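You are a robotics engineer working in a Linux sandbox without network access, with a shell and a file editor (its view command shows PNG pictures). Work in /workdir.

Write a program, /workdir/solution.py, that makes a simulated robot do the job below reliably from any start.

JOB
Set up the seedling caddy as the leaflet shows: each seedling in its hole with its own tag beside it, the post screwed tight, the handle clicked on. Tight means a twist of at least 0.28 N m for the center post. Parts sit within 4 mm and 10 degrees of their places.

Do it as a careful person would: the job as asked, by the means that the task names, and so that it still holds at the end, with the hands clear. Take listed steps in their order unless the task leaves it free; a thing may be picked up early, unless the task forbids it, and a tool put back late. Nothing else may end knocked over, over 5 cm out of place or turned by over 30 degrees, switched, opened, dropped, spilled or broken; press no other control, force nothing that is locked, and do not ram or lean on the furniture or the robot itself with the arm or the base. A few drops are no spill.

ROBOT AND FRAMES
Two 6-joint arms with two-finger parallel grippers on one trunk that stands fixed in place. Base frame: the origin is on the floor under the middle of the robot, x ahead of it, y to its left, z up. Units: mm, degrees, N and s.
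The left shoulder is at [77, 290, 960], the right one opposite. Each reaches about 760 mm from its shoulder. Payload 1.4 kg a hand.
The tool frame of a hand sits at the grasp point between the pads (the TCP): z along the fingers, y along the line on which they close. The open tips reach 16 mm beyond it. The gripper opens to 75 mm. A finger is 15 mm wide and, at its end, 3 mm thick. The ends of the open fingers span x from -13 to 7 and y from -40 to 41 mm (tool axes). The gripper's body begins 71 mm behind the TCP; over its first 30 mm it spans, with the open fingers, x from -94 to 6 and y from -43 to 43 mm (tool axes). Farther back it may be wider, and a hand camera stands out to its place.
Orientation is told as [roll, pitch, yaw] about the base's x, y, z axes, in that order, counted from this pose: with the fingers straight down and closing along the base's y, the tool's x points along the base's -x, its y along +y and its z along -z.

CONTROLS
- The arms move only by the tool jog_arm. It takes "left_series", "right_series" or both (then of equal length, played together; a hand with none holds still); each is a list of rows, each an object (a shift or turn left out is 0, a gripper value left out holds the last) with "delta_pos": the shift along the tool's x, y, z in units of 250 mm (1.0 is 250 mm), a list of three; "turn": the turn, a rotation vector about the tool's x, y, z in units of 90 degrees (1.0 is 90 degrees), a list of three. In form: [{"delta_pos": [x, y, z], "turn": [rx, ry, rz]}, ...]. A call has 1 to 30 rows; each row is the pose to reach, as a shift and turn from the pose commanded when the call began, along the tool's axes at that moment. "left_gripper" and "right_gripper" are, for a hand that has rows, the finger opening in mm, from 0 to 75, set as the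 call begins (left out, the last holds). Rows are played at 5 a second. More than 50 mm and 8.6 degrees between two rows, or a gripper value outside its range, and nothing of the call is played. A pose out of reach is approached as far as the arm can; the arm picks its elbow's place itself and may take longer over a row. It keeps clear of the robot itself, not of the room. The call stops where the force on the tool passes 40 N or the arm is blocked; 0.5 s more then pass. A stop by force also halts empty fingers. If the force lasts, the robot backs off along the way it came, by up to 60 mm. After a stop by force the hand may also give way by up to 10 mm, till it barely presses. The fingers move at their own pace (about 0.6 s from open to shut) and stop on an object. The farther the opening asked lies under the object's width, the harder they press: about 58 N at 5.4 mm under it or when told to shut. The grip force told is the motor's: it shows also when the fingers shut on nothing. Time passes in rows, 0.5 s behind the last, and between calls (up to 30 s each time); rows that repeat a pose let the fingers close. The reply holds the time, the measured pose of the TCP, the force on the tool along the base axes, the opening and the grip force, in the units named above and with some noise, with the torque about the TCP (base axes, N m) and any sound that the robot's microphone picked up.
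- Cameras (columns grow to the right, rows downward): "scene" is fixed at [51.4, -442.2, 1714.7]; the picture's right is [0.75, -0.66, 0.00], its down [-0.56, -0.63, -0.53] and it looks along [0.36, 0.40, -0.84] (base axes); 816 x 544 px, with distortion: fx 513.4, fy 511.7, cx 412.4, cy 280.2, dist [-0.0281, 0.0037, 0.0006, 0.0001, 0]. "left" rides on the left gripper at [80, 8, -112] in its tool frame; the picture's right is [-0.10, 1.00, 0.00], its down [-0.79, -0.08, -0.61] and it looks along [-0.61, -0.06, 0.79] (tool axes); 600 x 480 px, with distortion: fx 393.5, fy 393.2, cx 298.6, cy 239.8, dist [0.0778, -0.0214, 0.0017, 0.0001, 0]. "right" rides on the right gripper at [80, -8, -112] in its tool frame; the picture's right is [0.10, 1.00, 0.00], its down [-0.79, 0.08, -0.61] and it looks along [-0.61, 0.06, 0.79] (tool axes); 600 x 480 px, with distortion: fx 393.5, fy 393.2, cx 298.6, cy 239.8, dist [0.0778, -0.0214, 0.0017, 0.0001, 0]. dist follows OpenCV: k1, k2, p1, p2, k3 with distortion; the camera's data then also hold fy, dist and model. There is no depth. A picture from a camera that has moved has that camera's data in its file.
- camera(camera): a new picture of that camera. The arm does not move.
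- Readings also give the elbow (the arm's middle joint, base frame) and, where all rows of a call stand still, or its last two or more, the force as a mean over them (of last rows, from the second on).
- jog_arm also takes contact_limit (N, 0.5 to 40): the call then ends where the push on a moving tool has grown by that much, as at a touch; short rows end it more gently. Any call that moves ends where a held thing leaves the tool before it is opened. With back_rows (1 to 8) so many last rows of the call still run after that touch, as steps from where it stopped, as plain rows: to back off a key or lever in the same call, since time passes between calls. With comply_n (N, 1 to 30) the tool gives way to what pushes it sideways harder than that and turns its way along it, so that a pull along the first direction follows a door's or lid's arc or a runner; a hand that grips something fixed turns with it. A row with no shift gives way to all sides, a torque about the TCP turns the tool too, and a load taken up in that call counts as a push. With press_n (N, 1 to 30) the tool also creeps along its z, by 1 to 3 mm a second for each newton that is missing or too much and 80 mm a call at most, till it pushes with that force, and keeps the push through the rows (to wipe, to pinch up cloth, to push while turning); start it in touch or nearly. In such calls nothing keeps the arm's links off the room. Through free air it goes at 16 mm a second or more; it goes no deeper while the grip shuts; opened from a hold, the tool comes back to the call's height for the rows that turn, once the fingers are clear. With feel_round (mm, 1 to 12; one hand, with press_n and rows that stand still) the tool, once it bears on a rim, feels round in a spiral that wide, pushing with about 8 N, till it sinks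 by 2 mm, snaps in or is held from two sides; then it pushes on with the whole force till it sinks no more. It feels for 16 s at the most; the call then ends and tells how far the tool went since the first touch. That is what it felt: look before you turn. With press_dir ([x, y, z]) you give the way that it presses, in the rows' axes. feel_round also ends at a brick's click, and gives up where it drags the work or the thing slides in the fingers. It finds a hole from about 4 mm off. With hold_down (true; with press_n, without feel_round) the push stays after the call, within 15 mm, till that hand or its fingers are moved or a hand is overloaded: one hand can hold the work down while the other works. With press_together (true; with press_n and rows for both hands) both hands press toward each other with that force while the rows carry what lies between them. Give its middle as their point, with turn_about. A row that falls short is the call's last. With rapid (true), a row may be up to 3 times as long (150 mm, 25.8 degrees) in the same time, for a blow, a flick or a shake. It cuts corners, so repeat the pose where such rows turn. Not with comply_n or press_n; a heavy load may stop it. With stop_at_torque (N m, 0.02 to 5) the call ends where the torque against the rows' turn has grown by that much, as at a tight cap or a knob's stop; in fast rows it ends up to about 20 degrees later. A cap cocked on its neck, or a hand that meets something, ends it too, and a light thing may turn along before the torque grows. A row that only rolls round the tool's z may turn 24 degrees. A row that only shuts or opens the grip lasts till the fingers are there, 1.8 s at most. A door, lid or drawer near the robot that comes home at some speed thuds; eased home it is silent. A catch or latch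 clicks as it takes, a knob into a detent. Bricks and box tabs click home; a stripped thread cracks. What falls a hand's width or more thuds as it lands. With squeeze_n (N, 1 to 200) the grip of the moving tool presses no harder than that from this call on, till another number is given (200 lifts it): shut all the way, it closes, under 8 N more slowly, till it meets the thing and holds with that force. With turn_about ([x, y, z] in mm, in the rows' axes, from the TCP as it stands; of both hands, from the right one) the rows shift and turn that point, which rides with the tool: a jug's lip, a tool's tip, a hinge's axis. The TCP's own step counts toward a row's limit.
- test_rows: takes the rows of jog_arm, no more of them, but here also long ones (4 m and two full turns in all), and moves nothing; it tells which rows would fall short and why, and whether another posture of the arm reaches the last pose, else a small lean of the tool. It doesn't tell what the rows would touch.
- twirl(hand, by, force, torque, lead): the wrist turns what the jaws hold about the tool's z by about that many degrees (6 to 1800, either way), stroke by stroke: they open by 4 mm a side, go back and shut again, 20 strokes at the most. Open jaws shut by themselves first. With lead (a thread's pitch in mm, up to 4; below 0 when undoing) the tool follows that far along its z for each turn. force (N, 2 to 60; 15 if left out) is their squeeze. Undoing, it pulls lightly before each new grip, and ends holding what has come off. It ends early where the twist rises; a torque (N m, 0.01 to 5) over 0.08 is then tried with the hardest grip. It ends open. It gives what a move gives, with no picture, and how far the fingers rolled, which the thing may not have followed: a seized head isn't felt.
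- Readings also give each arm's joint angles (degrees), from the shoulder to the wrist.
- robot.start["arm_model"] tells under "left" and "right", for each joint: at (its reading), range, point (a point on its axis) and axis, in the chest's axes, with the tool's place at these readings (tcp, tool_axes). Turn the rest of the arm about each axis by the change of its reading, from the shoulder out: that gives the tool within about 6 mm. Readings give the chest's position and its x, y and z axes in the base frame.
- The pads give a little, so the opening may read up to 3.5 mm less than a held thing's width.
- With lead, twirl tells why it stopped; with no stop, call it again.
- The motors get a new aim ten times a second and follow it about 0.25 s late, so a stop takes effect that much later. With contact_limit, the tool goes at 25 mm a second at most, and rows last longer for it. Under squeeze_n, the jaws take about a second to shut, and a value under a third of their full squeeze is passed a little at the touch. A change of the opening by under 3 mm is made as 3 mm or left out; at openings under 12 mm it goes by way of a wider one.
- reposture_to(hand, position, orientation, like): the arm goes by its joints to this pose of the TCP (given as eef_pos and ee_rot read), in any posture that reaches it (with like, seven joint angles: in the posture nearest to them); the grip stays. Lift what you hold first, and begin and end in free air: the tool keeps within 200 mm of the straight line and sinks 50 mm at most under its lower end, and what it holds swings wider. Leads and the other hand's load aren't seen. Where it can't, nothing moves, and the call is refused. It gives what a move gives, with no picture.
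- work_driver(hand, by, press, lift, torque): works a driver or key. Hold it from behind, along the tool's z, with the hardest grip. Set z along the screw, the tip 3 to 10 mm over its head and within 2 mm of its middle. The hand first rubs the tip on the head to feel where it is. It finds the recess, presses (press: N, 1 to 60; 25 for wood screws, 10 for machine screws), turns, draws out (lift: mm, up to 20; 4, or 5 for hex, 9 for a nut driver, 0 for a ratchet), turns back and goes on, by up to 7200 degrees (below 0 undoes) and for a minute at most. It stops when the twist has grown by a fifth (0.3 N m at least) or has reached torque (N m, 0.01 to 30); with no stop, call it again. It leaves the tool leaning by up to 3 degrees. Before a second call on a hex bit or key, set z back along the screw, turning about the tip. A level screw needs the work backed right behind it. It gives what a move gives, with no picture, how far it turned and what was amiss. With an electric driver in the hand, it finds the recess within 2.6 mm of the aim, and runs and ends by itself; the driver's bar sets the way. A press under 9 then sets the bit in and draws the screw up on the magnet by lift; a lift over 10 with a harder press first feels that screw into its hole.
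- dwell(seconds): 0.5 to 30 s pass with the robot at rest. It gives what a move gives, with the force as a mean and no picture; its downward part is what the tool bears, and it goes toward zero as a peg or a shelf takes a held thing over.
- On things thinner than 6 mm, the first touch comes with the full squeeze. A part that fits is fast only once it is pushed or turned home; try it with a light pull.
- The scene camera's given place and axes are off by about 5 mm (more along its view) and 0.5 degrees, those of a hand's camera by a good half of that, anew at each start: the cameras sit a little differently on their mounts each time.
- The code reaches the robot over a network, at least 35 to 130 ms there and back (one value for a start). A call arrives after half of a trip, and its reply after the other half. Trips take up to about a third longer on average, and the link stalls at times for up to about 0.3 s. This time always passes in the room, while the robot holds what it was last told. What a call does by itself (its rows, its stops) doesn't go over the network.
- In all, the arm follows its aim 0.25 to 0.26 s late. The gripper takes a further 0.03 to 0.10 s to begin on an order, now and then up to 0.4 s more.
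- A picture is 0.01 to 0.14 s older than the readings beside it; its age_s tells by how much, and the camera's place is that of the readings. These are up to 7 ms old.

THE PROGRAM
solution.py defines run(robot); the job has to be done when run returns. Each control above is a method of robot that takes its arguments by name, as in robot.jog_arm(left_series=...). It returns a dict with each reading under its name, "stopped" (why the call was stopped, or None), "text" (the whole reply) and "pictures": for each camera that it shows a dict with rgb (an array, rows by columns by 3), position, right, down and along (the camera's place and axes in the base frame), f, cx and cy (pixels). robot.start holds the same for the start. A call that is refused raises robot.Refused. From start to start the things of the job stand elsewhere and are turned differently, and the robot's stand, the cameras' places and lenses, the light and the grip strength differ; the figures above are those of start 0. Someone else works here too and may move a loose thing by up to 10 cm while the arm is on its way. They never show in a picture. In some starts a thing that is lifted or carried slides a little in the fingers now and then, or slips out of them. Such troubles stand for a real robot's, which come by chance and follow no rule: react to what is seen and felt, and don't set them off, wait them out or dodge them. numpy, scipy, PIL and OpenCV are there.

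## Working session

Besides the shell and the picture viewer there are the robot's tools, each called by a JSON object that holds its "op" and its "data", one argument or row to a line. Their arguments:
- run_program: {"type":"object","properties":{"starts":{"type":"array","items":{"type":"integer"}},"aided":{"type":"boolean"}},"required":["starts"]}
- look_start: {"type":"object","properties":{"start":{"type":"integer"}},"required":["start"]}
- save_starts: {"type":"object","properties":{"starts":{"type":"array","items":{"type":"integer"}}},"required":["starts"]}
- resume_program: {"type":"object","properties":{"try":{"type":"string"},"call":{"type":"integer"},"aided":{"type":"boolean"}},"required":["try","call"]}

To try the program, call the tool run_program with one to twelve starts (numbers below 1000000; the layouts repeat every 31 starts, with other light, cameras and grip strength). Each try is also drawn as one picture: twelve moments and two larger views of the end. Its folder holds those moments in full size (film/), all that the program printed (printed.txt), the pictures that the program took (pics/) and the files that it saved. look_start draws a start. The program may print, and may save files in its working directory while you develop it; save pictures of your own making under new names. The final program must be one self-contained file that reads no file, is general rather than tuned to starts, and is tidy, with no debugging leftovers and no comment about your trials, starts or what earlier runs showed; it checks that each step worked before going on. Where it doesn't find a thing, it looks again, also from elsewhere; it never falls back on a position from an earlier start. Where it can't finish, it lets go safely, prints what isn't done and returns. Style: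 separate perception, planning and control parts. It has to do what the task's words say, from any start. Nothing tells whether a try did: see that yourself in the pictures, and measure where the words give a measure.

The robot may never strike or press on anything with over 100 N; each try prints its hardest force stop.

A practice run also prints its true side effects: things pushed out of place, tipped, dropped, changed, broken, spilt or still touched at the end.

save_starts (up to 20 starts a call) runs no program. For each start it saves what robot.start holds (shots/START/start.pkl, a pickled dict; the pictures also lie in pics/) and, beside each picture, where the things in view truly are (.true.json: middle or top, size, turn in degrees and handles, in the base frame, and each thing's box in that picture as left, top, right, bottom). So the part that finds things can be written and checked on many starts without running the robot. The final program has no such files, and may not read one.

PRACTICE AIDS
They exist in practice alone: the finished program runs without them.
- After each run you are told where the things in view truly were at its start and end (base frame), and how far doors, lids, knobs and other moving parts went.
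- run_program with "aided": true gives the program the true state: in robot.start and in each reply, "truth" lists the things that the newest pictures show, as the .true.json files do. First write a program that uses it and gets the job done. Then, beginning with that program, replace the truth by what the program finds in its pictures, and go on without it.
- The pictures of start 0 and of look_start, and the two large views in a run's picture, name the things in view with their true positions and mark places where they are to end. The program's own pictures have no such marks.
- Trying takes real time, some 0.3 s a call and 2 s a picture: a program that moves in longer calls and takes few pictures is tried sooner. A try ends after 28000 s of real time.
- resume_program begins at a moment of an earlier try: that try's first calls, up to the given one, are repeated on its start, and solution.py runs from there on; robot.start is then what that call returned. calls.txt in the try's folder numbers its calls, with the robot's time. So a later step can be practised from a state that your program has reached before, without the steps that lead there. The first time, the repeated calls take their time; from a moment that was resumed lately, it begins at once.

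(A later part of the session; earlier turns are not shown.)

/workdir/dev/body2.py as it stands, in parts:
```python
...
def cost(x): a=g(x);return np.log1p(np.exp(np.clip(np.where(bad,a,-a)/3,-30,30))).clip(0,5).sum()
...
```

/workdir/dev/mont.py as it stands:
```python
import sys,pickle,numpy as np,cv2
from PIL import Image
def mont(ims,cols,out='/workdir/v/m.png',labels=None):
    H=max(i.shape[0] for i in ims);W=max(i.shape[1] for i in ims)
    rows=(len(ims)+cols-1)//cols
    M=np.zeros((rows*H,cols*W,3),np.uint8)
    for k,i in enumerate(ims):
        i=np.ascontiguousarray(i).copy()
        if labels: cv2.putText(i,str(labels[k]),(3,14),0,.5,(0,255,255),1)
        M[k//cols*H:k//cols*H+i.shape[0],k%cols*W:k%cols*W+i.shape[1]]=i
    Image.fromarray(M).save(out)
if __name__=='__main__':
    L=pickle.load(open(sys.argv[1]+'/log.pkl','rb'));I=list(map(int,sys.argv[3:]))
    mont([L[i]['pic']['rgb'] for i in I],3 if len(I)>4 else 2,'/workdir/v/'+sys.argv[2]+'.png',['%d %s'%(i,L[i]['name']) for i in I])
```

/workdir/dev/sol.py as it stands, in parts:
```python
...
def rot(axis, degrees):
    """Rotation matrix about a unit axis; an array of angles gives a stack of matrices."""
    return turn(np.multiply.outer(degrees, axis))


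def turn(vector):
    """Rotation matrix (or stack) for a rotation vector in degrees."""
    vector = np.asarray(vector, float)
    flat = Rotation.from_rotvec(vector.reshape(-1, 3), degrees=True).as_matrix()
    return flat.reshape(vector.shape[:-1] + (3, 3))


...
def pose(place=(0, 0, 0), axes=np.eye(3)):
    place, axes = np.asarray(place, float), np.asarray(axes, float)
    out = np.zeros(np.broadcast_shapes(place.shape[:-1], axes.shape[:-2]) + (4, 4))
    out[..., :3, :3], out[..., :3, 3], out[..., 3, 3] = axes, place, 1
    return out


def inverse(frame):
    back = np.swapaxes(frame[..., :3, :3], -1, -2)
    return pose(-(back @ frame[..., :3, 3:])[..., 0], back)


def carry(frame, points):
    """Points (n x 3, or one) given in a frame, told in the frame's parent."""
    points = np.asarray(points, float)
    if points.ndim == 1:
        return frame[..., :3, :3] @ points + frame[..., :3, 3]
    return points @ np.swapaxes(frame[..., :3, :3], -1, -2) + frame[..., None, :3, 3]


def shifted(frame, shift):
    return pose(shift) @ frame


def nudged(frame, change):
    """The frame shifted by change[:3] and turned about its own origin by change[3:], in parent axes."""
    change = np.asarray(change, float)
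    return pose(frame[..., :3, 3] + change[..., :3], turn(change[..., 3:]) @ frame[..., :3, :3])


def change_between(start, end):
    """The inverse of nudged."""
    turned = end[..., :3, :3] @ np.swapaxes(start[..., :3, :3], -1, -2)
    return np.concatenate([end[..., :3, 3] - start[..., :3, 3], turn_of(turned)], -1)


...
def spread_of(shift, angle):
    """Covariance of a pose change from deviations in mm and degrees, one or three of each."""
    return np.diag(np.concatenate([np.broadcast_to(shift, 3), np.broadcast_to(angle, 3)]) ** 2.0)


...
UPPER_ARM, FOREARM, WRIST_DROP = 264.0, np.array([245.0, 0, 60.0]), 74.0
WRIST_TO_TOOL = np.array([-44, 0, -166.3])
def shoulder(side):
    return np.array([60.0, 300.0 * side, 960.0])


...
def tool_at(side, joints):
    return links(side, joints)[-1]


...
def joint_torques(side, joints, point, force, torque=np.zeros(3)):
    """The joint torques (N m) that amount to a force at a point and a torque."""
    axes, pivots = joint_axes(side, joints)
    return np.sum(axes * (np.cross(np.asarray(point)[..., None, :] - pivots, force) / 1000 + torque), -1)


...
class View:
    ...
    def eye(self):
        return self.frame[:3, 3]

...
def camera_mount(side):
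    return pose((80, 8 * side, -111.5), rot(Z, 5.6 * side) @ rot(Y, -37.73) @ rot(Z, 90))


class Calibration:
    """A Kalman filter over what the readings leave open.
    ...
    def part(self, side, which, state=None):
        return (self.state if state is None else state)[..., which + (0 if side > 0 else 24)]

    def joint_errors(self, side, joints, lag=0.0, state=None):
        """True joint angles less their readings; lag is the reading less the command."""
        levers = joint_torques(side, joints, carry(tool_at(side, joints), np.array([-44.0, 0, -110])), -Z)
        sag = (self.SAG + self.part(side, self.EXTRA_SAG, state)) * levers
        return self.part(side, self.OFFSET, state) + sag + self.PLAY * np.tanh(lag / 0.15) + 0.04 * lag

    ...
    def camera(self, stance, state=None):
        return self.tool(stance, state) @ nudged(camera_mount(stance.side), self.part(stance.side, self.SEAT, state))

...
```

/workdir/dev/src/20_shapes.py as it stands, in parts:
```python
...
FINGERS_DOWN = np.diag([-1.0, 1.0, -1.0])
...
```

```bash
cd /workdir/dev; sed -i "s/    tr=\[t for t in L\[0\].*/    tr=np.array(pickle.load(open('layouts.pkl','rb'))[int(st.split('start')[1])]['tray'])-(20,0)/" ba.py; time python3 ba.py f ps
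```

```text
009_start2 32 [-9.63  9.12  0.39] [548.97 393.87 761.66]
009_start21 31 [ 2.3   3.01 -0.09] [444.32 318.85 760.64]
009_start14 35 [-6.37 -3.25 -0.01] [491.48 443.32 760.46]
009_start30 37 [ 3.87 -0.3   0.1 ] [498.4  365.18 761.11]
009_start24 30 [17.66 13.42  0.34] [604.02 379.76 761.28]
009_start10 22 [-15.39   5.68   0.25] [354.82 469.78 758.24]
005_start4 43 [-2.7  -4.3  -0.06] [490.13 413.96 760.24]
901284.0516132367
119884.27783160383
79975.09663613855
70598.03221174942
hx -0.5483 +- 0.0475
hy 0.279 +- 0.0445
hz -2.4849 +- 0.1202
tip -3.9153 +- 0.1859
stud -0.0827 +- 0.0376
ps 0.0026 +- 0.0001
edge 0.0546 +- 0.0611
rimedge -0.1446 +- 0.0612
pedge 0.146 +- 0.0121
sag1 1.8461 +- 0.0456
sag2 0.2837 +- 0.1473
sag3 3.494 +- 0.2359
sag4 10.3815 +- 0.3999
flex 0.0511 +- 0.0021
f -0.0006 +- 0.0001
hole 0.0 +- 0.5
009_start2 [-0.66 -0.48 -0.87  2.5  -0.49  1.14] [-0.8  -0.36 -0.73  1.09 -1.29 -1.94] [559.28 389.27 761.41]
    t2.2 f0.7 f0.5 t2.6 f0.7 t4.3 f0.7 t3.1 t2.0 p1.7 t3.3 p2.1 p1.2 t0.3 p1.5 t3.0 p1.0 p1.9 p2.6 t1.5 p1.8 f0.6 t1.5 p2.1 f0.5 t2.2 p0.7 t1.5 t2.2 p1.6 t1.3 t2.3
009_start21 [ 0.44 -0.9   0.71 -1.29  1.37  1.6 ] [-0.41 -1.45  1.44 -1.92 -1.2   0.72] [444.28 316.41 757.46]
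    t0.6 p0.7 f0.4 t0.8 f0.6 t0.4 p0.6 f0.4 t0.5 p0.4 f0.4 t0.7 t0.8 p0.6 p0.5 t0.5 p0.4 t0.6 p0.6 p0.8 t1.0 p0.9 f0.6 t1.1 p0.7 f0.5 t1.0 t1.0 p0.6 t1.5 t1.0
009_start14 [-0.2  -0.6   0.27  0.54  0.11  1.05] [-0.73 -0.08 -0.51  0.86  0.43 -2.79] [492.57 448.62 759.91]
    t2.2 p0.4 f0.8 f0.5 t1.3 p2.4 f0.8 t2.3 p1.0 f0.8 t1.9 p1.6 t2.7 p0.9 p0.7 t1.7 p1.2 t3.9 p1.3 p2.3 p2.0 t1.4 p0.6 f0.5 t0.9 p0.9 f0.6 t1.3 t1.7 p1.4 t0.8 t1.7 p0.6 t2.1 t1.5
009_start30 [ 0.4  -0.74  0.43 -1.19  0.81  0.36] [ 0.46 -0.63  0.21 -0.8   0.88  1.4 ] [495.33 365.29 757.14]
    t0.7 p0.4 f0.5 t0.8 f0.5 t0.9 p0.9 f0.6 t1.3 p0.6 f0.4 t0.7 t0.8 p0.4 t1.6 p0.8 p0.5 t0.3 p1.3 t1.4 p0.5 p0.5 p1.2 t0.5 p0.7 f0.5 t1.0 p0.5 f0.5 t0.5 p0.4 t0.5 t1.0 p0.8 t1.1 t0.7 t0.8
009_start24 [ 0.28 -0.12 -0.33 -1.98  0.34  2.15] [ 1.1  -0.58  0.07 -2.32  0.82  6.07] [599.85 363.79 753.89]
    t1.9 f0.5 f1.0 t2.6 f0.5 t4.9 p1.5 f0.5 t4.6 t2.3 p1.2 t1.8 p0.8 p0.7 t1.4 p1.4 t4.1 p0.5 p1.0 p1.6 f1.0 t6.3 p1.4 f1.0 t2.2 p1.6 t3.3 t7.2 p2.1 t4.2
009_start10 [-0.44 -0.43  0.66  1.31  0.79  0.41] [-0.96  0.99 -1.81  2.87  0.1  -3.05] [366.25 473.86 754.81]
    t3.3 f0.6 f0.4 t2.0 f0.6 t4.3 f0.6 t3.4 p1.7 p1.0 t6.7 p2.3 p2.2 t0.8 f0.4 t1.1 p4.2 f0.4 t1.1 t1.3 t2.0 t1.7
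005_start4 [ 0.75 -1.13  1.3  -1.44  2.16  2.33] [-1.44 -0.62 -0.29  2.02 -1.56 -3.92] [488.56 419.63 757.55]
    t0.6 f0.7 t0.7 f0.5 t1.1 f0.4 t0.8 t1.1 t0.3 p0.3 p0.5 p0.5 p0.9 p0.7 p0.5 p1.2 p1.8 p0.6 p0.6 t0.3 p0.6 p0.8 p0.5 p0.4 p0.5 p0.9 p1.0 t2.8 f0.4 t1.7 f0.4 f0.5 t0.6 t0.7 t1.9 t0.6 p0.9 t0.6 p0.9 t0.6 p0.9 t0.4 p0.4
real	0m27.695s
user	0m32.651s
sys	0m0.604s
```

```bash
cd /workdir/dev; cat > ba2.py <<'E'
# per-picture free camera pose; tray dims and the plate's pose beside it shared
from vis import *
D=pickle.load(open('ba.pkl','rb'))
G0=dict(hx=0,hy=0,hz=0,tip=0,stud=0,edge=0,rimedge=0,pedge=0,f=0)
names=list(G0);gs=np.array([1,1,2,3,1,.5,.5,.5,.003]);n=len(gs)
def resid(g,plate,Ci,obs,tray):
    G=dict(zip(names,g));out=[]
    for ob in obs:
        Xl=ob['X'].copy()
        if ob['k']=='tray':
            r=ob['C']!='steel';Xl[r]+=np.c_[np.sign(Xl[r,0])*G['hx'],np.sign(Xl[r,1])*G['hy'],np.full(r.sum(),G['hz'])]
            Xl[~r,2]+=G['tip']*(Xl[~r,2]>59);Xl[~r,:2]*=1+G['stud']/4;F=tray;b=np.where(ob['C']=='green',G['edge'],np.where(ob['C']=='rim',G['rimedge'],0))
        else: F=plate;b=G['pedge']
        Y_=carry(Ci@F,Xl);u=Y_[:,:2]/Y_[:,2:]*np.diag(ob['lens'])[:2]*(1+G['f'])+ob['lens'][:2,2]
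        out.append(np.sum((ob['m']-u)*ob['N'],1)-b)
    return np.concatenate(out)
pics=[];plates=[]
for k,d in enumerate(D):
    c=Calibration();c.state=d['state'];plates.append(d['plate'].copy())
    for i in sorted({o['i'] for o in d['obs']}):
        obs=[o for o in d['obs'] if o['i']==i and o['k']!='finger']
        if obs: pics.append(dict(k=k,i=i,obs=obs,S=obs[0]['S'],C=c.camera(obs[0]['S'])));pics[-1]['C0']=pics[-1]['C'].copy()
g=np.zeros(n);free=np.array([k not in sys.argv[1:] for k in names])
for it in range(7):
    N=n+6*len(D)+6*len(pics);H=np.zeros((N,N));b=np.zeros(N);H[:n,:n]=np.diag(1/gs**2+1e12*~free);b[:n]=-g/gs**2;cost=0
    for k,d in enumerate(D):
        i=n+6*k+np.arange(6);flat='start10' not in d['st'];W=np.diag(1/np.array([30,30,.2 if flat else 9,.03 if flat else 9,.03 if flat else 9,9])**2)
        e=np.r_[0,0,761-plates[k][2,3],np.degrees(np.cross(plates[k][:3,2],Z))[:2],0];H[np.ix_(i,i)]+=W;b[i]+=W@e
    for j,p in enumerate(pics):
        k=p['k'];f=lambda x:resid(g+x[:n],nudged(plates[k],x[n:n+6]),inverse(nudged(p['C'],x[n+6:])),p['obs'],D[k]['est'])/.5
        r=f(np.zeros(n+12));J=np.array([(f(1e-5*e)-r)/1e-5 for e in np.eye(n+12)]).T;W=1/(1+(r/1.5)**2)
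        idx=np.r_[np.arange(n),n+6*k+np.arange(6),n+6*len(D)+6*j+np.arange(6)];H[np.ix_(idx,idx)]+=J.T@(J*W[:,None]);b[idx]-=J.T@(W*r);cost+=r@r
        p['info']=(J.T@(J*W[:,None]))[-6:,-6:];p['rms']=np.sqrt(np.mean(r**2))/2
        i=idx[-6:];Wp=np.diag(1/np.array([20,20,20,3,3,3.])**2);H[np.ix_(i,i)]+=Wp;b[i]+=Wp@change_between(p['C'],p['C0'])
    s=np.linalg.solve(H,b);g=g+s[:n]
    for k in range(len(D)): plates[k]=nudged(plates[k],s[n+6*k:n+6*k+6])
    for j,p in enumerate(pics): p['C']=nudged(p['C'],s[n+6*len(D)+6*j:][:6])
print(cost)
sd=np.sqrt(np.diag(np.linalg.inv(H)))
for k,a,e in zip(names,g,sd): print(k,round(a,4),'+-',round(e,4))
for k,d in enumerate(D): print(d['st'],plates[k][:3,3]-d['est'][:3,3],' '.join('%.2f'%p['rms'] for p in pics if p['k']==k))
for p in pics: p['C']=D[p['k']]['tray']@inverse(D[p['k']]['est'])@p['C']
pickle.dump(pics,open('ba2.pkl','wb'))
E
time python3 ba2.py
```

```text
11856.19345006428
hx -0.3925 +- 0.0467
hy -0.546 +- 0.0554
hz -0.769 +- 0.0831
tip -2.4583 +- 0.0918
stud -0.211 +- 0.0163
edge 0.3615 +- 0.0566
rimedge -0.3077 +- 0.0459
pedge 0.0965 +- 0.0044
f 0.0013 +- 0.0004
009_start2 [ -4.75 303.8   10.19] 0.30 0.24 0.32 0.29 0.27 0.28 0.27 0.40 0.40 0.24 0.28 0.34 0.34 0.34 0.21 0.34 0.09 0.16
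009_start21 [ 28.4  285.15   9.89] 0.26 0.25 0.20 0.23 0.25 0.19 0.39 0.22 0.22 0.25 0.31 0.29 0.17 0.33 0.39 0.18
009_start14 [ 33.88 265.57  10.  ] 0.28 0.14 0.26 0.23 0.73 0.29 0.33 0.25 0.27 0.18 0.21 0.45 0.39 0.22 0.50 0.13 0.19 0.12 0.18
009_start30 [ 30.88 284.79   9.96] 0.25 0.16 0.19 0.23 0.25 0.25 0.25 0.31 0.24 0.25 0.18 0.27 0.37 0.33 0.28 0.31 0.35 0.60 0.17 0.12
009_start24 [ 22.99 285.61  10.01] 0.27 0.24 0.26 0.20 0.31 0.25 0.38 0.18 0.31 0.19 0.19 0.37 0.27 0.26 0.30 0.17
009_start10 [-43.76 382.12   6.65] 0.19 0.21 0.22 0.24 0.29 0.41 0.50 0.58 0.22 0.26 0.27 0.26 0.14 0.20
005_start4 [ 78.25 337.98   9.99] 0.24 0.27 0.35 0.38 0.40 0.25 0.42 0.38 0.29 0.29 0.28 0.10 0.22 0.21 0.10 0.33 0.11 0.12 0.14 0.12 0.12 0.31 0.20 0.52 0.14 0.10 0.35 0.60 0.62 0.61 0.16
real	0m2.633s
user	0m2.875s
sys	0m0.072s
```

```bash
cd /workdir/dev; cat > ba3.py <<'E'
from vis import *
from scipy.optimize import least_squares
pics=pickle.load(open('ba2.pkl','rb'));D=pickle.load(open('ba.pkl','rb'))
def fkx(side,q,e):
    q=np.moveaxis(q,-1,0)
    steps=[pose(shoulder(side)+e[0:3],turn(np.r_[e[3:5],0]))@pose(axes=rot(Z,-side*q[0])),pose((20+e[5])*X,rot(Y,q[1])),pose((UPPER_ARM+e[6])*Z,rot(Y,q[2]-90)),pose(FOREARM+e[7]*X,rot(Y,q[3]-90)),pose(-(WRIST_DROP+e[8])*Z,rot(X,side*(q[4]-90))),pose(axes=rot(Z,side*q[5])),pose(WRIST_TO_TOOL+e[9:12],FINGERS_DOWN)]
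    return functools.reduce(np.matmul,steps)
def run(k,side,use,show=False):
    P=[p for p in pics if p['k']==k and p['S'].side==side];c=Calibration();seat=c.part(side,c.SEAT,D[k]['state'])
    q=np.array([p['S'].read for p in P]);lag=q-np.array([p['S'].command for p in P]);C=np.array([shifted(p['C'],Z) for p in P])
    W=np.array([np.linalg.cholesky(np.linalg.inv(np.linalg.inv(p['info']+1e-6*np.eye(6))+spread_of(.3,.07))).T for p in P])
    sig=np.r_[[2]*6,.01,.5,.4,1,.5,.01,[.3]*3,[.1]*3,np.full(12,1e-3),np.full(6,1e-5)]
    for u,(a,v) in dict(base=(slice(18,21),10),tilt=(slice(21,23),1),link=(slice(23,27),3),tool=(slice(27,30),3),gain=(slice(30,36),.03)).items():
        if u in use: sig[a]=v
    def gap(x):
        c.state[:]=0;o=0 if side>0 else 24;c.state[o:o+12]=x[:12]
        return change_between(C,fkx(side,q+c.joint_errors(side,q,lag)+x[30:36]*(q-[0,30,70,70,90,0]),x[18:30])@nudged(camera_mount(side),seat+x[12:18]))
    s=least_squares(lambda y:np.r_[np.einsum('nij,nj->ni',W,gap(y*sig)).ravel(),y],np.zeros(36));x=s.x*sig
    if show: print(D[k]['st'],side,len(P),'%.0f'%(2*s.cost),'off',x[:6],'sag',x[7:11],'ex',x[18:][sig[18:]>.01])
    return 2*s.cost
for use in ([],['base'],['tilt'],['link'],['tool'],['gain'],['base','tilt']):
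    print(use,np.array([run(k,s,use) for k in range(len(D)) for s in (1,-1)]).round())
for use in sys.argv[1:]:
  for k in range(len(D)):
    for s in (1,-1): run(k,s,use.split(','),True)
E
time python3 ba3.py base
```

```text
[] [1865.  189.  277.  284.  767.  344.  477.  195. 1556. 1351. 2692.  185.  712.  198.]
['base'] [219. 159. 234. 215. 400. 155. 237. 150. 229. 133. 252.  55. 622.  68.]
['tilt'] [1224.   72.   94.  103.  269.  275.  302.   78. 1549. 1305. 2150.  175.  365.  155.]
['link'] [1601.  167.  227.  205.  756.  311.  369.  169.  781.  469. 2337.  161.  676.  131.]
['tool'] [1795.  185.  274.  206.  762.  293.  437.  159. 1427.  415. 2529.  136.  707.  146.]
['gain'] [ 986.  143.  210.  134.  568.  128.  321.  129.  858.  655. 1283.  107.  634.  119.]
['base', 'tilt'] [ 87.  44.  57.  48. 117.  80.  46.  43. 102. 121.  94.  33. 141.  67.]
009_start2 1 11 219 off [-0.37 -1.58 -0.03  3.44 -0.42  1.53] sag [0.7  0.34 1.17 0.18] ex [13.79 -1.92 -8.42]
009_start2 -1 7 159 off [-0.19 -0.83 -0.89  1.82 -0.69 -1.09] sag [ 0.86  0.09  0.54 -0.11] ex [ 3.14  0.82 -5.93]
009_start21 1 9 234 off [ 0.33 -1.56  0.42 -1.39  1.47  1.43] sag [1.68 0.14 0.43 0.25] ex [-3.29 -1.22 -1.47]
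009_start21 -1 7 215 off [-0.28 -1.91  0.67 -1.58 -0.68  1.  ] sag [ 2.49  0.1  -0.58 -0.12] ex [-4.99  0.71 -1.5 ]
009_start14 1 11 400 off [-0.21 -1.38  0.27  1.33 -0.03  0.93] sag [ 0.92 -0.18  0.14  0.38] ex [ 5.95 -1.16 -4.39]
009_start14 -1 8 155 off [ 0.34 -1.87  0.24  1.84  0.89 -1.92] sag [ 2.06  0.04 -0.09 -0.04] ex [ 9.46  3.82 -5.54]
009_start30 1 11 237 off [ 0.24 -1.09 -0.53 -0.66  0.92  0.45] sag [0.86 0.19 0.43 0.27] ex [-5.36 -1.55 -4.11]
009_start30 -1 9 150 off [ 0.36 -0.92 -0.19 -0.58  1.08  1.2 ] sag [ 1.31 -0.09 -0.64 -0.17] ex [-4.21  2.26 -1.57]
009_start24 1 11 229 off [ 0.26 -1.29 -0.43 -2.23  0.23  1.88] sag [ 0.84 -0.02  0.25  0.18] ex [-11.1    1.76  -3.95]
009_start24 -1 5 133 off [ 0.34  0.04 -1.74 -3.74 -0.09  2.66] sag [ 0.21  0.16  0.99 -0.05] ex [-23.68  -3.99  -2.45]
009_start10 1 8 252 off [ 0.27 -1.89  0.86  3.42  0.38 -0.29] sag [1.36 0.3  2.07 0.32] ex [19.01 -1.56 -5.86]
009_start10 -1 6 55 off [-0.06 -0.21 -0.72  3.02  0.03 -2.85] sag [ 0.98  0.02 -0.14 -0.02] ex [ 9.23  0.92 -1.7 ]
005_start4 1 23 622 off [ 0.67 -1.3   0.92 -1.1   2.17  2.21] sag [0.41 0.15 0.   0.19] ex [-1.35 -1.53 -0.51]
005_start4 -1 8 68 off [-0.35 -1.19 -1.53  3.41 -1.42 -3.58] sag [ 0.08 -0.29 -0.83  0.22] ex [  6.92  -1.03 -11.86]
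real	0m12.695s
user	0m12.855s
sys	0m0.032s
```

```bash
cd /workdir/dev; sed -i "s/^for use in (\[\],.*/for use in (['base','tilt'],['base','tilt','link'],['base','tilt','tool'],['base','tilt','gain'],['tilt','link','tool','gain'],['base','tilt','link','tool','gain']):/" ba3.py; python3 ba3.py base,tilt base,tilt,link,tool,gain; python3 - <<'E'
import pickle,numpy as np
for st in (2,21,14,30,24,10):
    s=pickle.load(open('../shots/%d/start.pkl'%st,'rb'));print(st,s['chest position'],s['chest axes'],s['arm_model']['left'] if st==2 else '')
E
```

```text
['base', 'tilt'] [ 87.  44.  57.  48. 117.  80.  46.  43. 102. 121.  94.  33. 141.  67.]
['base', 'tilt', 'link'] [ 64.  36.  42.  46. 112.  48.  35.  37.  66.  49.  68.  31. 138.  58.]
['base', 'tilt', 'tool'] [ 78.  42.  50.  35. 102.  67.  37.  37.  89. 114.  77.  31. 138.  30.]
['base', 'tilt', 'gain'] [ 71.  35.  34.  36.  97.  38.  36.  36.  64.  44.  52.  24. 114.  47.]
['tilt', 'link', 'tool', 'gain'] [436.  49.  57.  38. 156.  71. 124.  38. 320. 107. 744.  63. 176.  46.]
['base', 'tilt', 'link', 'tool', 'gain'] [ 49.  32.  27.  28.  89.  25.  26.  26.  51.  39.  47.  23. 105.  22.]
009_start2 1 11 87 off [-0.38 -0.2  -0.1   3.21 -0.51  1.55] sag [0.38 0.22 1.64 0.17] ex [12.44 -1.76 -7.56  0.07 -1.04]
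009_start2 -1 7 44 off [-0.14  0.29 -0.09  0.97 -1.13 -0.94] sag [0.1  0.04 0.49 0.03] ex [ 3.57 -1.1  -3.73 -0.07 -1.16]
009_start21 1 9 57 off [ 0.25 -0.27  0.43 -1.27  1.12  1.34] sag [0.76 0.18 0.57 0.14] ex [-3.   -0.9  -2.42 -0.   -1.18]
009_start21 -1 7 48 off [-0.37 -0.57  1.03 -2.01 -1.16  1.  ] sag [0.37 0.07 0.32 0.04] ex [-4.44 -0.16 -1.76 -0.06 -1.25]
009_start14 1 11 117 off [-0.09  0.33  0.    1.08  0.07  0.98] sag [0.44 0.21 1.05 0.16] ex [ 4.15 -0.49 -3.55 -0.01 -1.24]
009_start14 -1 8 80 off [ 0.23 -1.53  0.84  1.33  0.36 -1.94] sag [0.88 0.13 0.61 0.01] ex [ 9.92  3.74 -5.35 -0.37 -0.62]
009_start30 1 11 46 off [ 0.27  0.01 -0.5  -0.71  0.88  0.45] sag [0.65 0.16 0.62 0.13] ex [-5.47 -1.18 -4.27 -0.1  -1.06]
009_start30 -1 9 43 off [ 0.28  0.04  0.1  -1.11  0.77  1.19] sag [0.17 0.02 0.16 0.02] ex [-4.13  1.35 -1.2  -0.08 -0.94]
009_start24 1 11 102 off [ 0.29 -0.19 -0.56 -2.39  0.34  1.9 ] sag [0.79 0.15 0.82 0.17] ex [-12.15   1.94  -3.32  -0.2   -0.93]
009_start24 -1 5 121 off [ 0.34 -0.24 -1.58 -3.75 -0.3   2.74] sag [-0.08  0.09  0.75 -0.1 ] ex [-23.16  -4.49  -2.14  -0.41   0.17]
009_start10 1 8 94 off [ 0.02 -0.24  0.43  3.71  0.06 -0.55] sag [0.55 0.3  2.19 0.08] ex [18.02 -2.02 -6.87  0.05 -1.27]
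009_start10 -1 6 33 off [-0.14  0.13 -0.5   2.89 -0.29 -2.88] sag [0.05 0.06 0.31 0.02] ex [ 9.85  0.98 -2.25 -0.17 -0.48]
005_start4 1 23 141 off [ 0.71 -0.11  0.77 -1.16  2.2   2.22] sag [ 0.26 -0.09 -0.04  0.26] ex [-2.99 -1.19 -1.02  0.06 -1.08]
005_start4 -1 8 67 off [-0.33 -0.28 -1.72  3.33 -1.43 -3.54] sag [ 0.07 -0.24 -0.66  0.23] ex [  6.01  -1.49 -12.12   0.25  -0.66]
009_start2 1 11 49 off [-0.41  0.17 -0.17  2.94 -0.49  1.52] sag [0.07 0.07 0.68 0.  ] ex [14.7  -1.79 -8.92  0.07 -0.88 -4.89  0.89  0.29 -2.39  0.4  -0.36  0.76  0.   -0.   -0.   -0.   -0.01 -0.  ]
009_start2 -1 7 32 off [-0.23  0.77 -0.17  0.84 -1.04 -1.03] sag [-0.11 -0.03  0.14  0.  ] ex [ 4.72  0.46 -3.71  0.04 -1.29 -1.62 -0.54 -1.02  0.34  0.42  0.    1.76 -0.    0.   -0.   -0.   -0.01  0.  ]
009_start21 1 9 27 off [ 0.39  0.23 -0.05 -1.1   1.11  1.41] sag [0.19 0.13 0.09 0.  ] ex [-3.17 -0.3  -6.19  0.01 -1.13 -1.93  0.95  0.45 -2.19  0.4  -0.13  0.7  -0.    0.    0.   -0.   -0.01  0.  ]
009_start21 -1 7 28 off [-0.3  -0.56  1.41 -1.91 -1.03  1.02] sag [-0.19 -0.06 -0.14  0.  ] ex [-3.67  1.21 -1.28  0.   -1.21  1.31 -1.11  0.63  0.23 -1.76 -1.1   0.9  -0.    0.01 -0.   -0.   -0.01  0.  ]
009_start14 1 11 89 off [-0.09  0.08  0.23  1.34  0.07  1.06] sag [0.05 0.04 0.02 0.  ] ex [ 4.66 -0.73 -6.03  0.03 -1.17  0.3  -0.    0.69  0.12  0.23  0.86  1.56  0.    0.   -0.   -0.01 -0.01  0.  ]
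009_start14 -1 8 25 off [ 0.46 -0.42 -0.03  1.52  0.54 -2.  ] sag [-0.13 -0.08 -0.06  0.  ] ex [10.24  4.45 -0.61 -0.29 -0.56 -0.98 -3.02  0.37  1.9  -2.04  0.53  0.79 -0.01  0.   -0.   -0.   -0.01 -0.  ]
009_start30 1 11 26 off [ 0.27  0.51 -0.68 -0.76  0.9   0.53] sag [-0.07  0.01  0.14  0.  ] ex [-4.88 -1.27 -5.99 -0.1  -1.01 -2.59  0.71  0.26 -0.39  0.35  0.44  1.62  0.    0.   -0.   -0.   -0.01 -0.  ]
009_start30 -1 9 26 off [ 0.19 -0.11  0.55 -1.2   0.76  1.12] sag [-0.12 -0.03 -0.05  0.  ] ex [-2.22  3.09  0.19 -0.05 -0.96 -1.23 -1.24  1.6  -0.4  -1.45 -0.31 -0.35  0.    0.   -0.    0.   -0.    0.  ]
009_start24 1 11 51 off [ 0.28  0.66 -0.82 -2.57  0.34  1.91] sag [-0.13 -0.07  0.18  0.  ] ex [-11.55   1.88  -2.86  -0.19  -0.89  -2.96   0.38  -0.43  -0.08   0.72  -0.03   1.17  -0.     0.    -0.     0.    -0.01   0.  ]
009_start24 -1 5 39 off [ 0.57  0.55 -1.89 -4.21  0.05  2.74] sag [-0.12 -0.05 -0.04  0.  ] ex [-22.17  -4.11   1.1   -0.09   0.06  -0.63  -0.44  -2.5    1.55  -1.32   0.97   0.85  -0.01  -0.01  -0.01  -0.02  -0.01  -0.01]
009_start10 1 8 47 off [ 0.04 -0.03 -0.04  4.12  0.03 -0.52] sag [-0.08 -0.    0.02  0.  ] ex [ 19.05  -1.58 -10.63   0.08  -1.11  -0.98  -0.91  -0.9   -1.95  -0.1   -0.44   0.86   0.    -0.    -0.    -0.01  -0.01   0.  ]
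009_start10 -1 6 23 off [-0.56 -0.25  0.18  2.9  -0.37 -3.13] sag [-0.11 -0.02 -0.04  0.  ] ex [11.59  2.38 -5.77 -0.12 -0.7   0.53 -0.16 -0.87 -0.67  0.77  1.01  1.23  0.01 -0.   -0.   -0.   -0.01  0.01]
005_start4 1 23 105 off [ 0.73  0.01  0.73 -1.12  2.14  2.27] sag [-0.02  0.06  0.15  0.  ] ex [-2.4  -1.09  0.1   0.09 -1.08 -0.91 -0.34  0.66 -1.03  0.31  0.22 -1.72  0.    0.   -0.   -0.   -0.01  0.  ]
005_start4 -1 8 22 off [-0.22 -0.22 -0.39  1.26 -2.21 -3.66] sag [-0.05 -0.04 -0.07 -0.  ] ex [ 7.55 -1.51 -4.84 -0.79 -0.25 -0.16 -1.52  0.24  1.27  1.94  2.38  4.72 -0.01  0.01  0.01  0.    0.   -0.  ]
2 [0.0, 0.1, 960.0] [[1.0, 0.0, 0.0], [0.0, 1.0, 0.0], [0.0, 0.0, 1.0]] {'at': [34.29, 21.58, 0.01, 81.48, 76.16, 90.45, 34.25], 'range': [[-148.0, 173.0], [-88.0, 118.0], [0.0, 0.0], [2.0, 175.0], [-88.0, 88.0], [2.0, 178.0], [-118.0, 118.0]], 'point': [[60.0, 300.0, -40.9], [76.5, 288.7, 0.0], [76.5, 288.7, 0.0], [156.8, 234.0, 245.5], [365.1, 91.9, 248.6], [398.6, 69.1, 175.1], [366.5, 91.3, 139.3]], 'axis': [[0.0, 0.0, -1.0], [0.5633, 0.8262, 0.0], [0.0, 0.0, 0.0], [0.5633, 0.8262, 0.0], [0.5633, 0.8262, 0.0], [0.8261, -0.5633, 0.0136], [-0.0157, 0.0012, 0.9999]], 'slides': [False, False, False, False, False, False, False], 'tcp': [324.6, 91.2, 7.6], 'tool_axes': [[-0.9999, 0.0006, -0.0157], [0.0006, 1.0, -0.0012], [0.0157, -0.0012, -0.9999]]}
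21 [0.1, -0.1, 960.0] [[1.0, 0.0, 0.0], [0.0, 1.0, 0.0], [0.0, 0.0, 1.0]] 
14 [0.0, -0.0, 959.8] [[1.0, 0.0, 0.0], [0.0, 1.0, 0.0], [0.0, 0.0, 1.0]] 
30 [-0.1, -0.0, 960.1] [[1.0, 0.0, 0.0], [0.0, 1.0, 0.0], [0.0, 0.0, 1.0]] 
24 [-0.0, 0.0, 959.9] [[1.0, 0.0, 0.0], [0.0, 1.0, 0.0], [0.0, 0.0, 1.0]] 
10 [-0.1, -0.2, 960.1] [[1.0, 0.0, 0.0], [0.0, 1.0, 0.0], [0.0, 0.0, 1.0]] 
```

```bash
cd /workdir/dev; cat > ba4.py <<'E'
from vis import *
pics=pickle.load(open('ba2.pkl','rb'));D=pickle.load(open('ba.pkl','rb'))
sets=[]
for k in range(len(D)):
  for side in (1,-1):
    P=[p for p in pics if p['k']==k and p['S'].side==side];c=Calibration();seat=c.part(side,c.SEAT,D[k]['state'])
    q=np.array([p['S'].read for p in P]);lag=q-np.array([p['S'].command for p in P]);C=np.array([shifted(p['C'],Z) for p in P])
    W=np.array([np.linalg.cholesky(np.linalg.inv(np.linalg.inv(p['info']+1e-6*np.eye(6))+spread_of(.3,.07))).T for p in P])
    lev=joint_torques(side,q,carry(tool_at(side,q),np.array([-44.,0,-110])),-Z);lev2=joint_torques(side,q,carry(tool_at(side,q),np.array([0.,0,-110])),-Z)
    sets.append(dict(k=k,side=side,q=q,lag=lag,C=C,W=W,seat=seat,lev=lev,lev2=lev2,dv=np.array([np.sqrt(np.trace(np.linalg.inv(p['info']+1e-6*np.eye(6))[:3,:3])) for p in P])))
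G=dict(sag=(np.array([0,1,.45,2.5,0,0]),np.array([.001,3,3,5,5,.001])),sag2=(np.zeros(6),np.array([.001,.001,.001,5,5,5])),play=(np.array([.176,.035,0,.015,.05,.07]),np.full(6,.1)),flex=(np.full(6,.04),np.full(6,.05)),tilt=(np.array([0,-1.]),np.ones(2)),shift=(np.zeros(3),np.full(3,5.)),sin2=(np.zeros(1),np.ones(1)))
g0=np.concatenate([v[0] for v in G.values()]);gs=np.concatenate([v[1]*(1e-4 if k in sys.argv[1:] else 1) for k,v in G.items()]);cuts=np.cumsum([len(v[0]) for v in G.values()])[:-1];n=len(g0)
sig=np.r_[[2]*6,.01,.2,.1,.4,.4,.01,[.3]*3,[.1]*3,12,3,4,.15,.15];m=len(sig)
def gap(g,x,s):
    sag,sag2,play,flex,tilt,shift,sin2=np.split(g,cuts);side=s['side']
    q=s['q']+x[:6]+(sag+x[6:12])*s['lev']+sag2*(s['lev2']-s['lev'])+play*np.tanh(s['lag']/.15)+flex*s['lag'];q[:,1]+=sin2*np.sin(np.radians(s['q'][:,1]))
    B=pose(shoulder(side)+x[18:21]+shift*(1,side,1),turn(np.r_[x[21:23]+tilt*(side,1),0]))@pose(-shoulder(side))
    return change_between(s['C'],B@tool_at(side,q)@nudged(camera_mount(side),s['seat']+x[12:18]))
g=g0.copy();xs=np.zeros((len(sets),m))
for it in range(4):
    H=np.zeros((n+m*len(sets),)*2);b=np.zeros(len(H));H[:n,:n]=np.diag(1/gs**2);b[:n]=-(g-g0)/gs**2;cost=[]
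    for k,s in enumerate(sets):
        f=lambda d:np.r_[np.einsum('nij,nj->ni',s['W'],gap(g+d[:n],xs[k]+d[n:],s)).ravel(),(xs[k]+d[n:])/sig]
        r=f(np.zeros(n+m));J=np.array([(f(1e-4*e)-r)/1e-4 for e in np.eye(n+m)]).T;W=1/(1+(r/3)**2);idx=np.r_[np.arange(n),n+m*k+np.arange(m)]
        H[np.ix_(idx,idx)]+=J.T@(J*W[:,None]);b[idx]-=J.T@(W*r);cost.append(r@r)
    d=np.linalg.solve(H,b);g+=d[:n];xs+=d[n:].reshape(-1,m)
print(np.round(cost),sum(cost));sd=np.sqrt(np.diag(np.linalg.inv(H)))[:n]
for k,a,e in zip(G,np.split(g,cuts),np.split(sd,cuts)): print(k,a.round(3).tolist(),e.round(3).tolist())
print(xs.std(0));print(xs[:,[0,1,2,3,4,5,18,19,20,21,22]])
R=np.vstack([gap(g,x,s)[s['dv']<1.2] for x,s in zip(xs,sets)]);print(len(R),R.std(0))
E
python3 ba4.py; python3 ba4.py sag2 sin2 flex | head -9
```

```text
[ 69.  47.  40.  37. 109.  62.  29.  41.  71. 180.  76.  33. 119.  66.] 978.4089722782028
sag [0.0, -1.138, 2.198, 4.589, 8.031, 0.0] [0.001, 0.632, 0.673, 0.737, 1.505, 0.001]
sag2 [0.0, -0.0, 0.0, 0.714, 0.044, -0.603] [0.001, 0.001, 0.001, 1.09, 0.805, 4.858]
play [0.148, 0.008, 0.011, 0.016, 0.04, 0.02] [0.014, 0.017, 0.014, 0.017, 0.019, 0.019]
flex [0.037, 0.047, 0.041, 0.062, 0.099, 0.053] [0.041, 0.021, 0.022, 0.025, 0.036, 0.037]
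tilt [0.011, -1.01] [0.048, 0.052]
shift [0.733, -0.651, -3.492] [2.767, 0.821, 1.114]
sin2 [0.741] [0.175]
[0.33 0.3  0.53 2.32 0.97 1.87 0.   0.07 0.01 0.12 0.02 0.   0.16 0.2  0.17 0.04 0.04 0.04 9.99 1.97 2.01 0.08 0.15]
[[ -0.41   0.33  -0.34   3.18  -0.5    1.51  12.01  -1.31  -3.65   0.08   0.  ]
 [ -0.23   0.77  -0.36   0.89  -1.02  -1.04   2.73  -0.87  -0.22   0.02  -0.15]
 [  0.23   0.42   0.08  -1.32   1.1    1.33  -3.9   -0.29   1.67   0.02  -0.09]
 [ -0.41  -0.03   0.53  -1.84  -1.08   0.95  -5.15  -0.21   0.91  -0.03  -0.19]
 [ -0.23   0.7   -0.49   1.43  -0.     0.84   4.11  -0.7   -1.33   0.05  -0.13]
 [  0.17  -0.26   0.47   1.14   0.42  -2.01   8.37   3.09  -1.59  -0.05   0.1 ]
 [  0.23   0.66  -0.77  -0.79   0.84   0.42  -6.18  -0.62  -0.08  -0.07   0.01]
 [  0.26   0.55  -0.24  -1.01   0.79   1.19  -4.2    1.2    1.45  -0.02  -0.03]
 [  0.25   0.65  -0.84  -2.59   0.32   1.86 -13.12   2.41   1.5   -0.18   0.07]
 [  0.48   0.37  -0.66  -4.52  -0.2    2.83 -21.23  -5.04   1.73  -0.01   0.34]
 [  0.02   0.31   0.15   3.67   0.06  -0.55  17.21  -1.29  -2.75   0.06  -0.11]
 [ -0.16   0.63  -0.64   2.87  -0.28  -2.86  10.05   1.16   0.27  -0.01   0.26]
 [  0.67   0.36   0.4   -1.15   2.15   2.17  -3.52  -0.81   2.89   0.07  -0.04]
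 [ -0.36   0.88  -1.33   2.08  -1.78  -3.53   5.49  -2.71  -3.52   0.17   0.04]]
86 [0.6  0.53 0.54 0.07 0.1  0.07]
[ 72.  51.  42.  39. 108.  66.  30.  42.  70. 188.  81.  34. 117.  69.] 1009.8424918778835
sag [0.0, 1.425, 0.223, 4.92, 8.501, 0.0] [0.001, 0.155, 0.473, 0.734, 1.391, 0.001]
sag2 [0.0, -0.0, 0.0, 0.0, -0.0, -0.0] [0.0, 0.0, 0.0, 0.0, 0.0, 0.0]
play [0.146, 0.005, 0.004, 0.034, 0.065, 0.027] [0.007, 0.008, 0.009, 0.009, 0.01, 0.009]
flex [0.04, 0.04, 0.04, 0.04, 0.04, 0.04] [0.0, 0.0, 0.0, 0.0, 0.0, 0.0]
tilt [0.003, -1.013] [0.048, 0.052]
shift [0.708, -0.561, -3.855] [2.767, 0.821, 1.111]
sin2 [0.0] [0.0]
[0.32 0.31 0.58 2.32 0.97 1.86 0.   0.06 0.01 0.13 0.02 0.   0.16 0.2  0.14 0.04 0.04 0.04 9.99 1.98 2.09 0.08 0.15]
```

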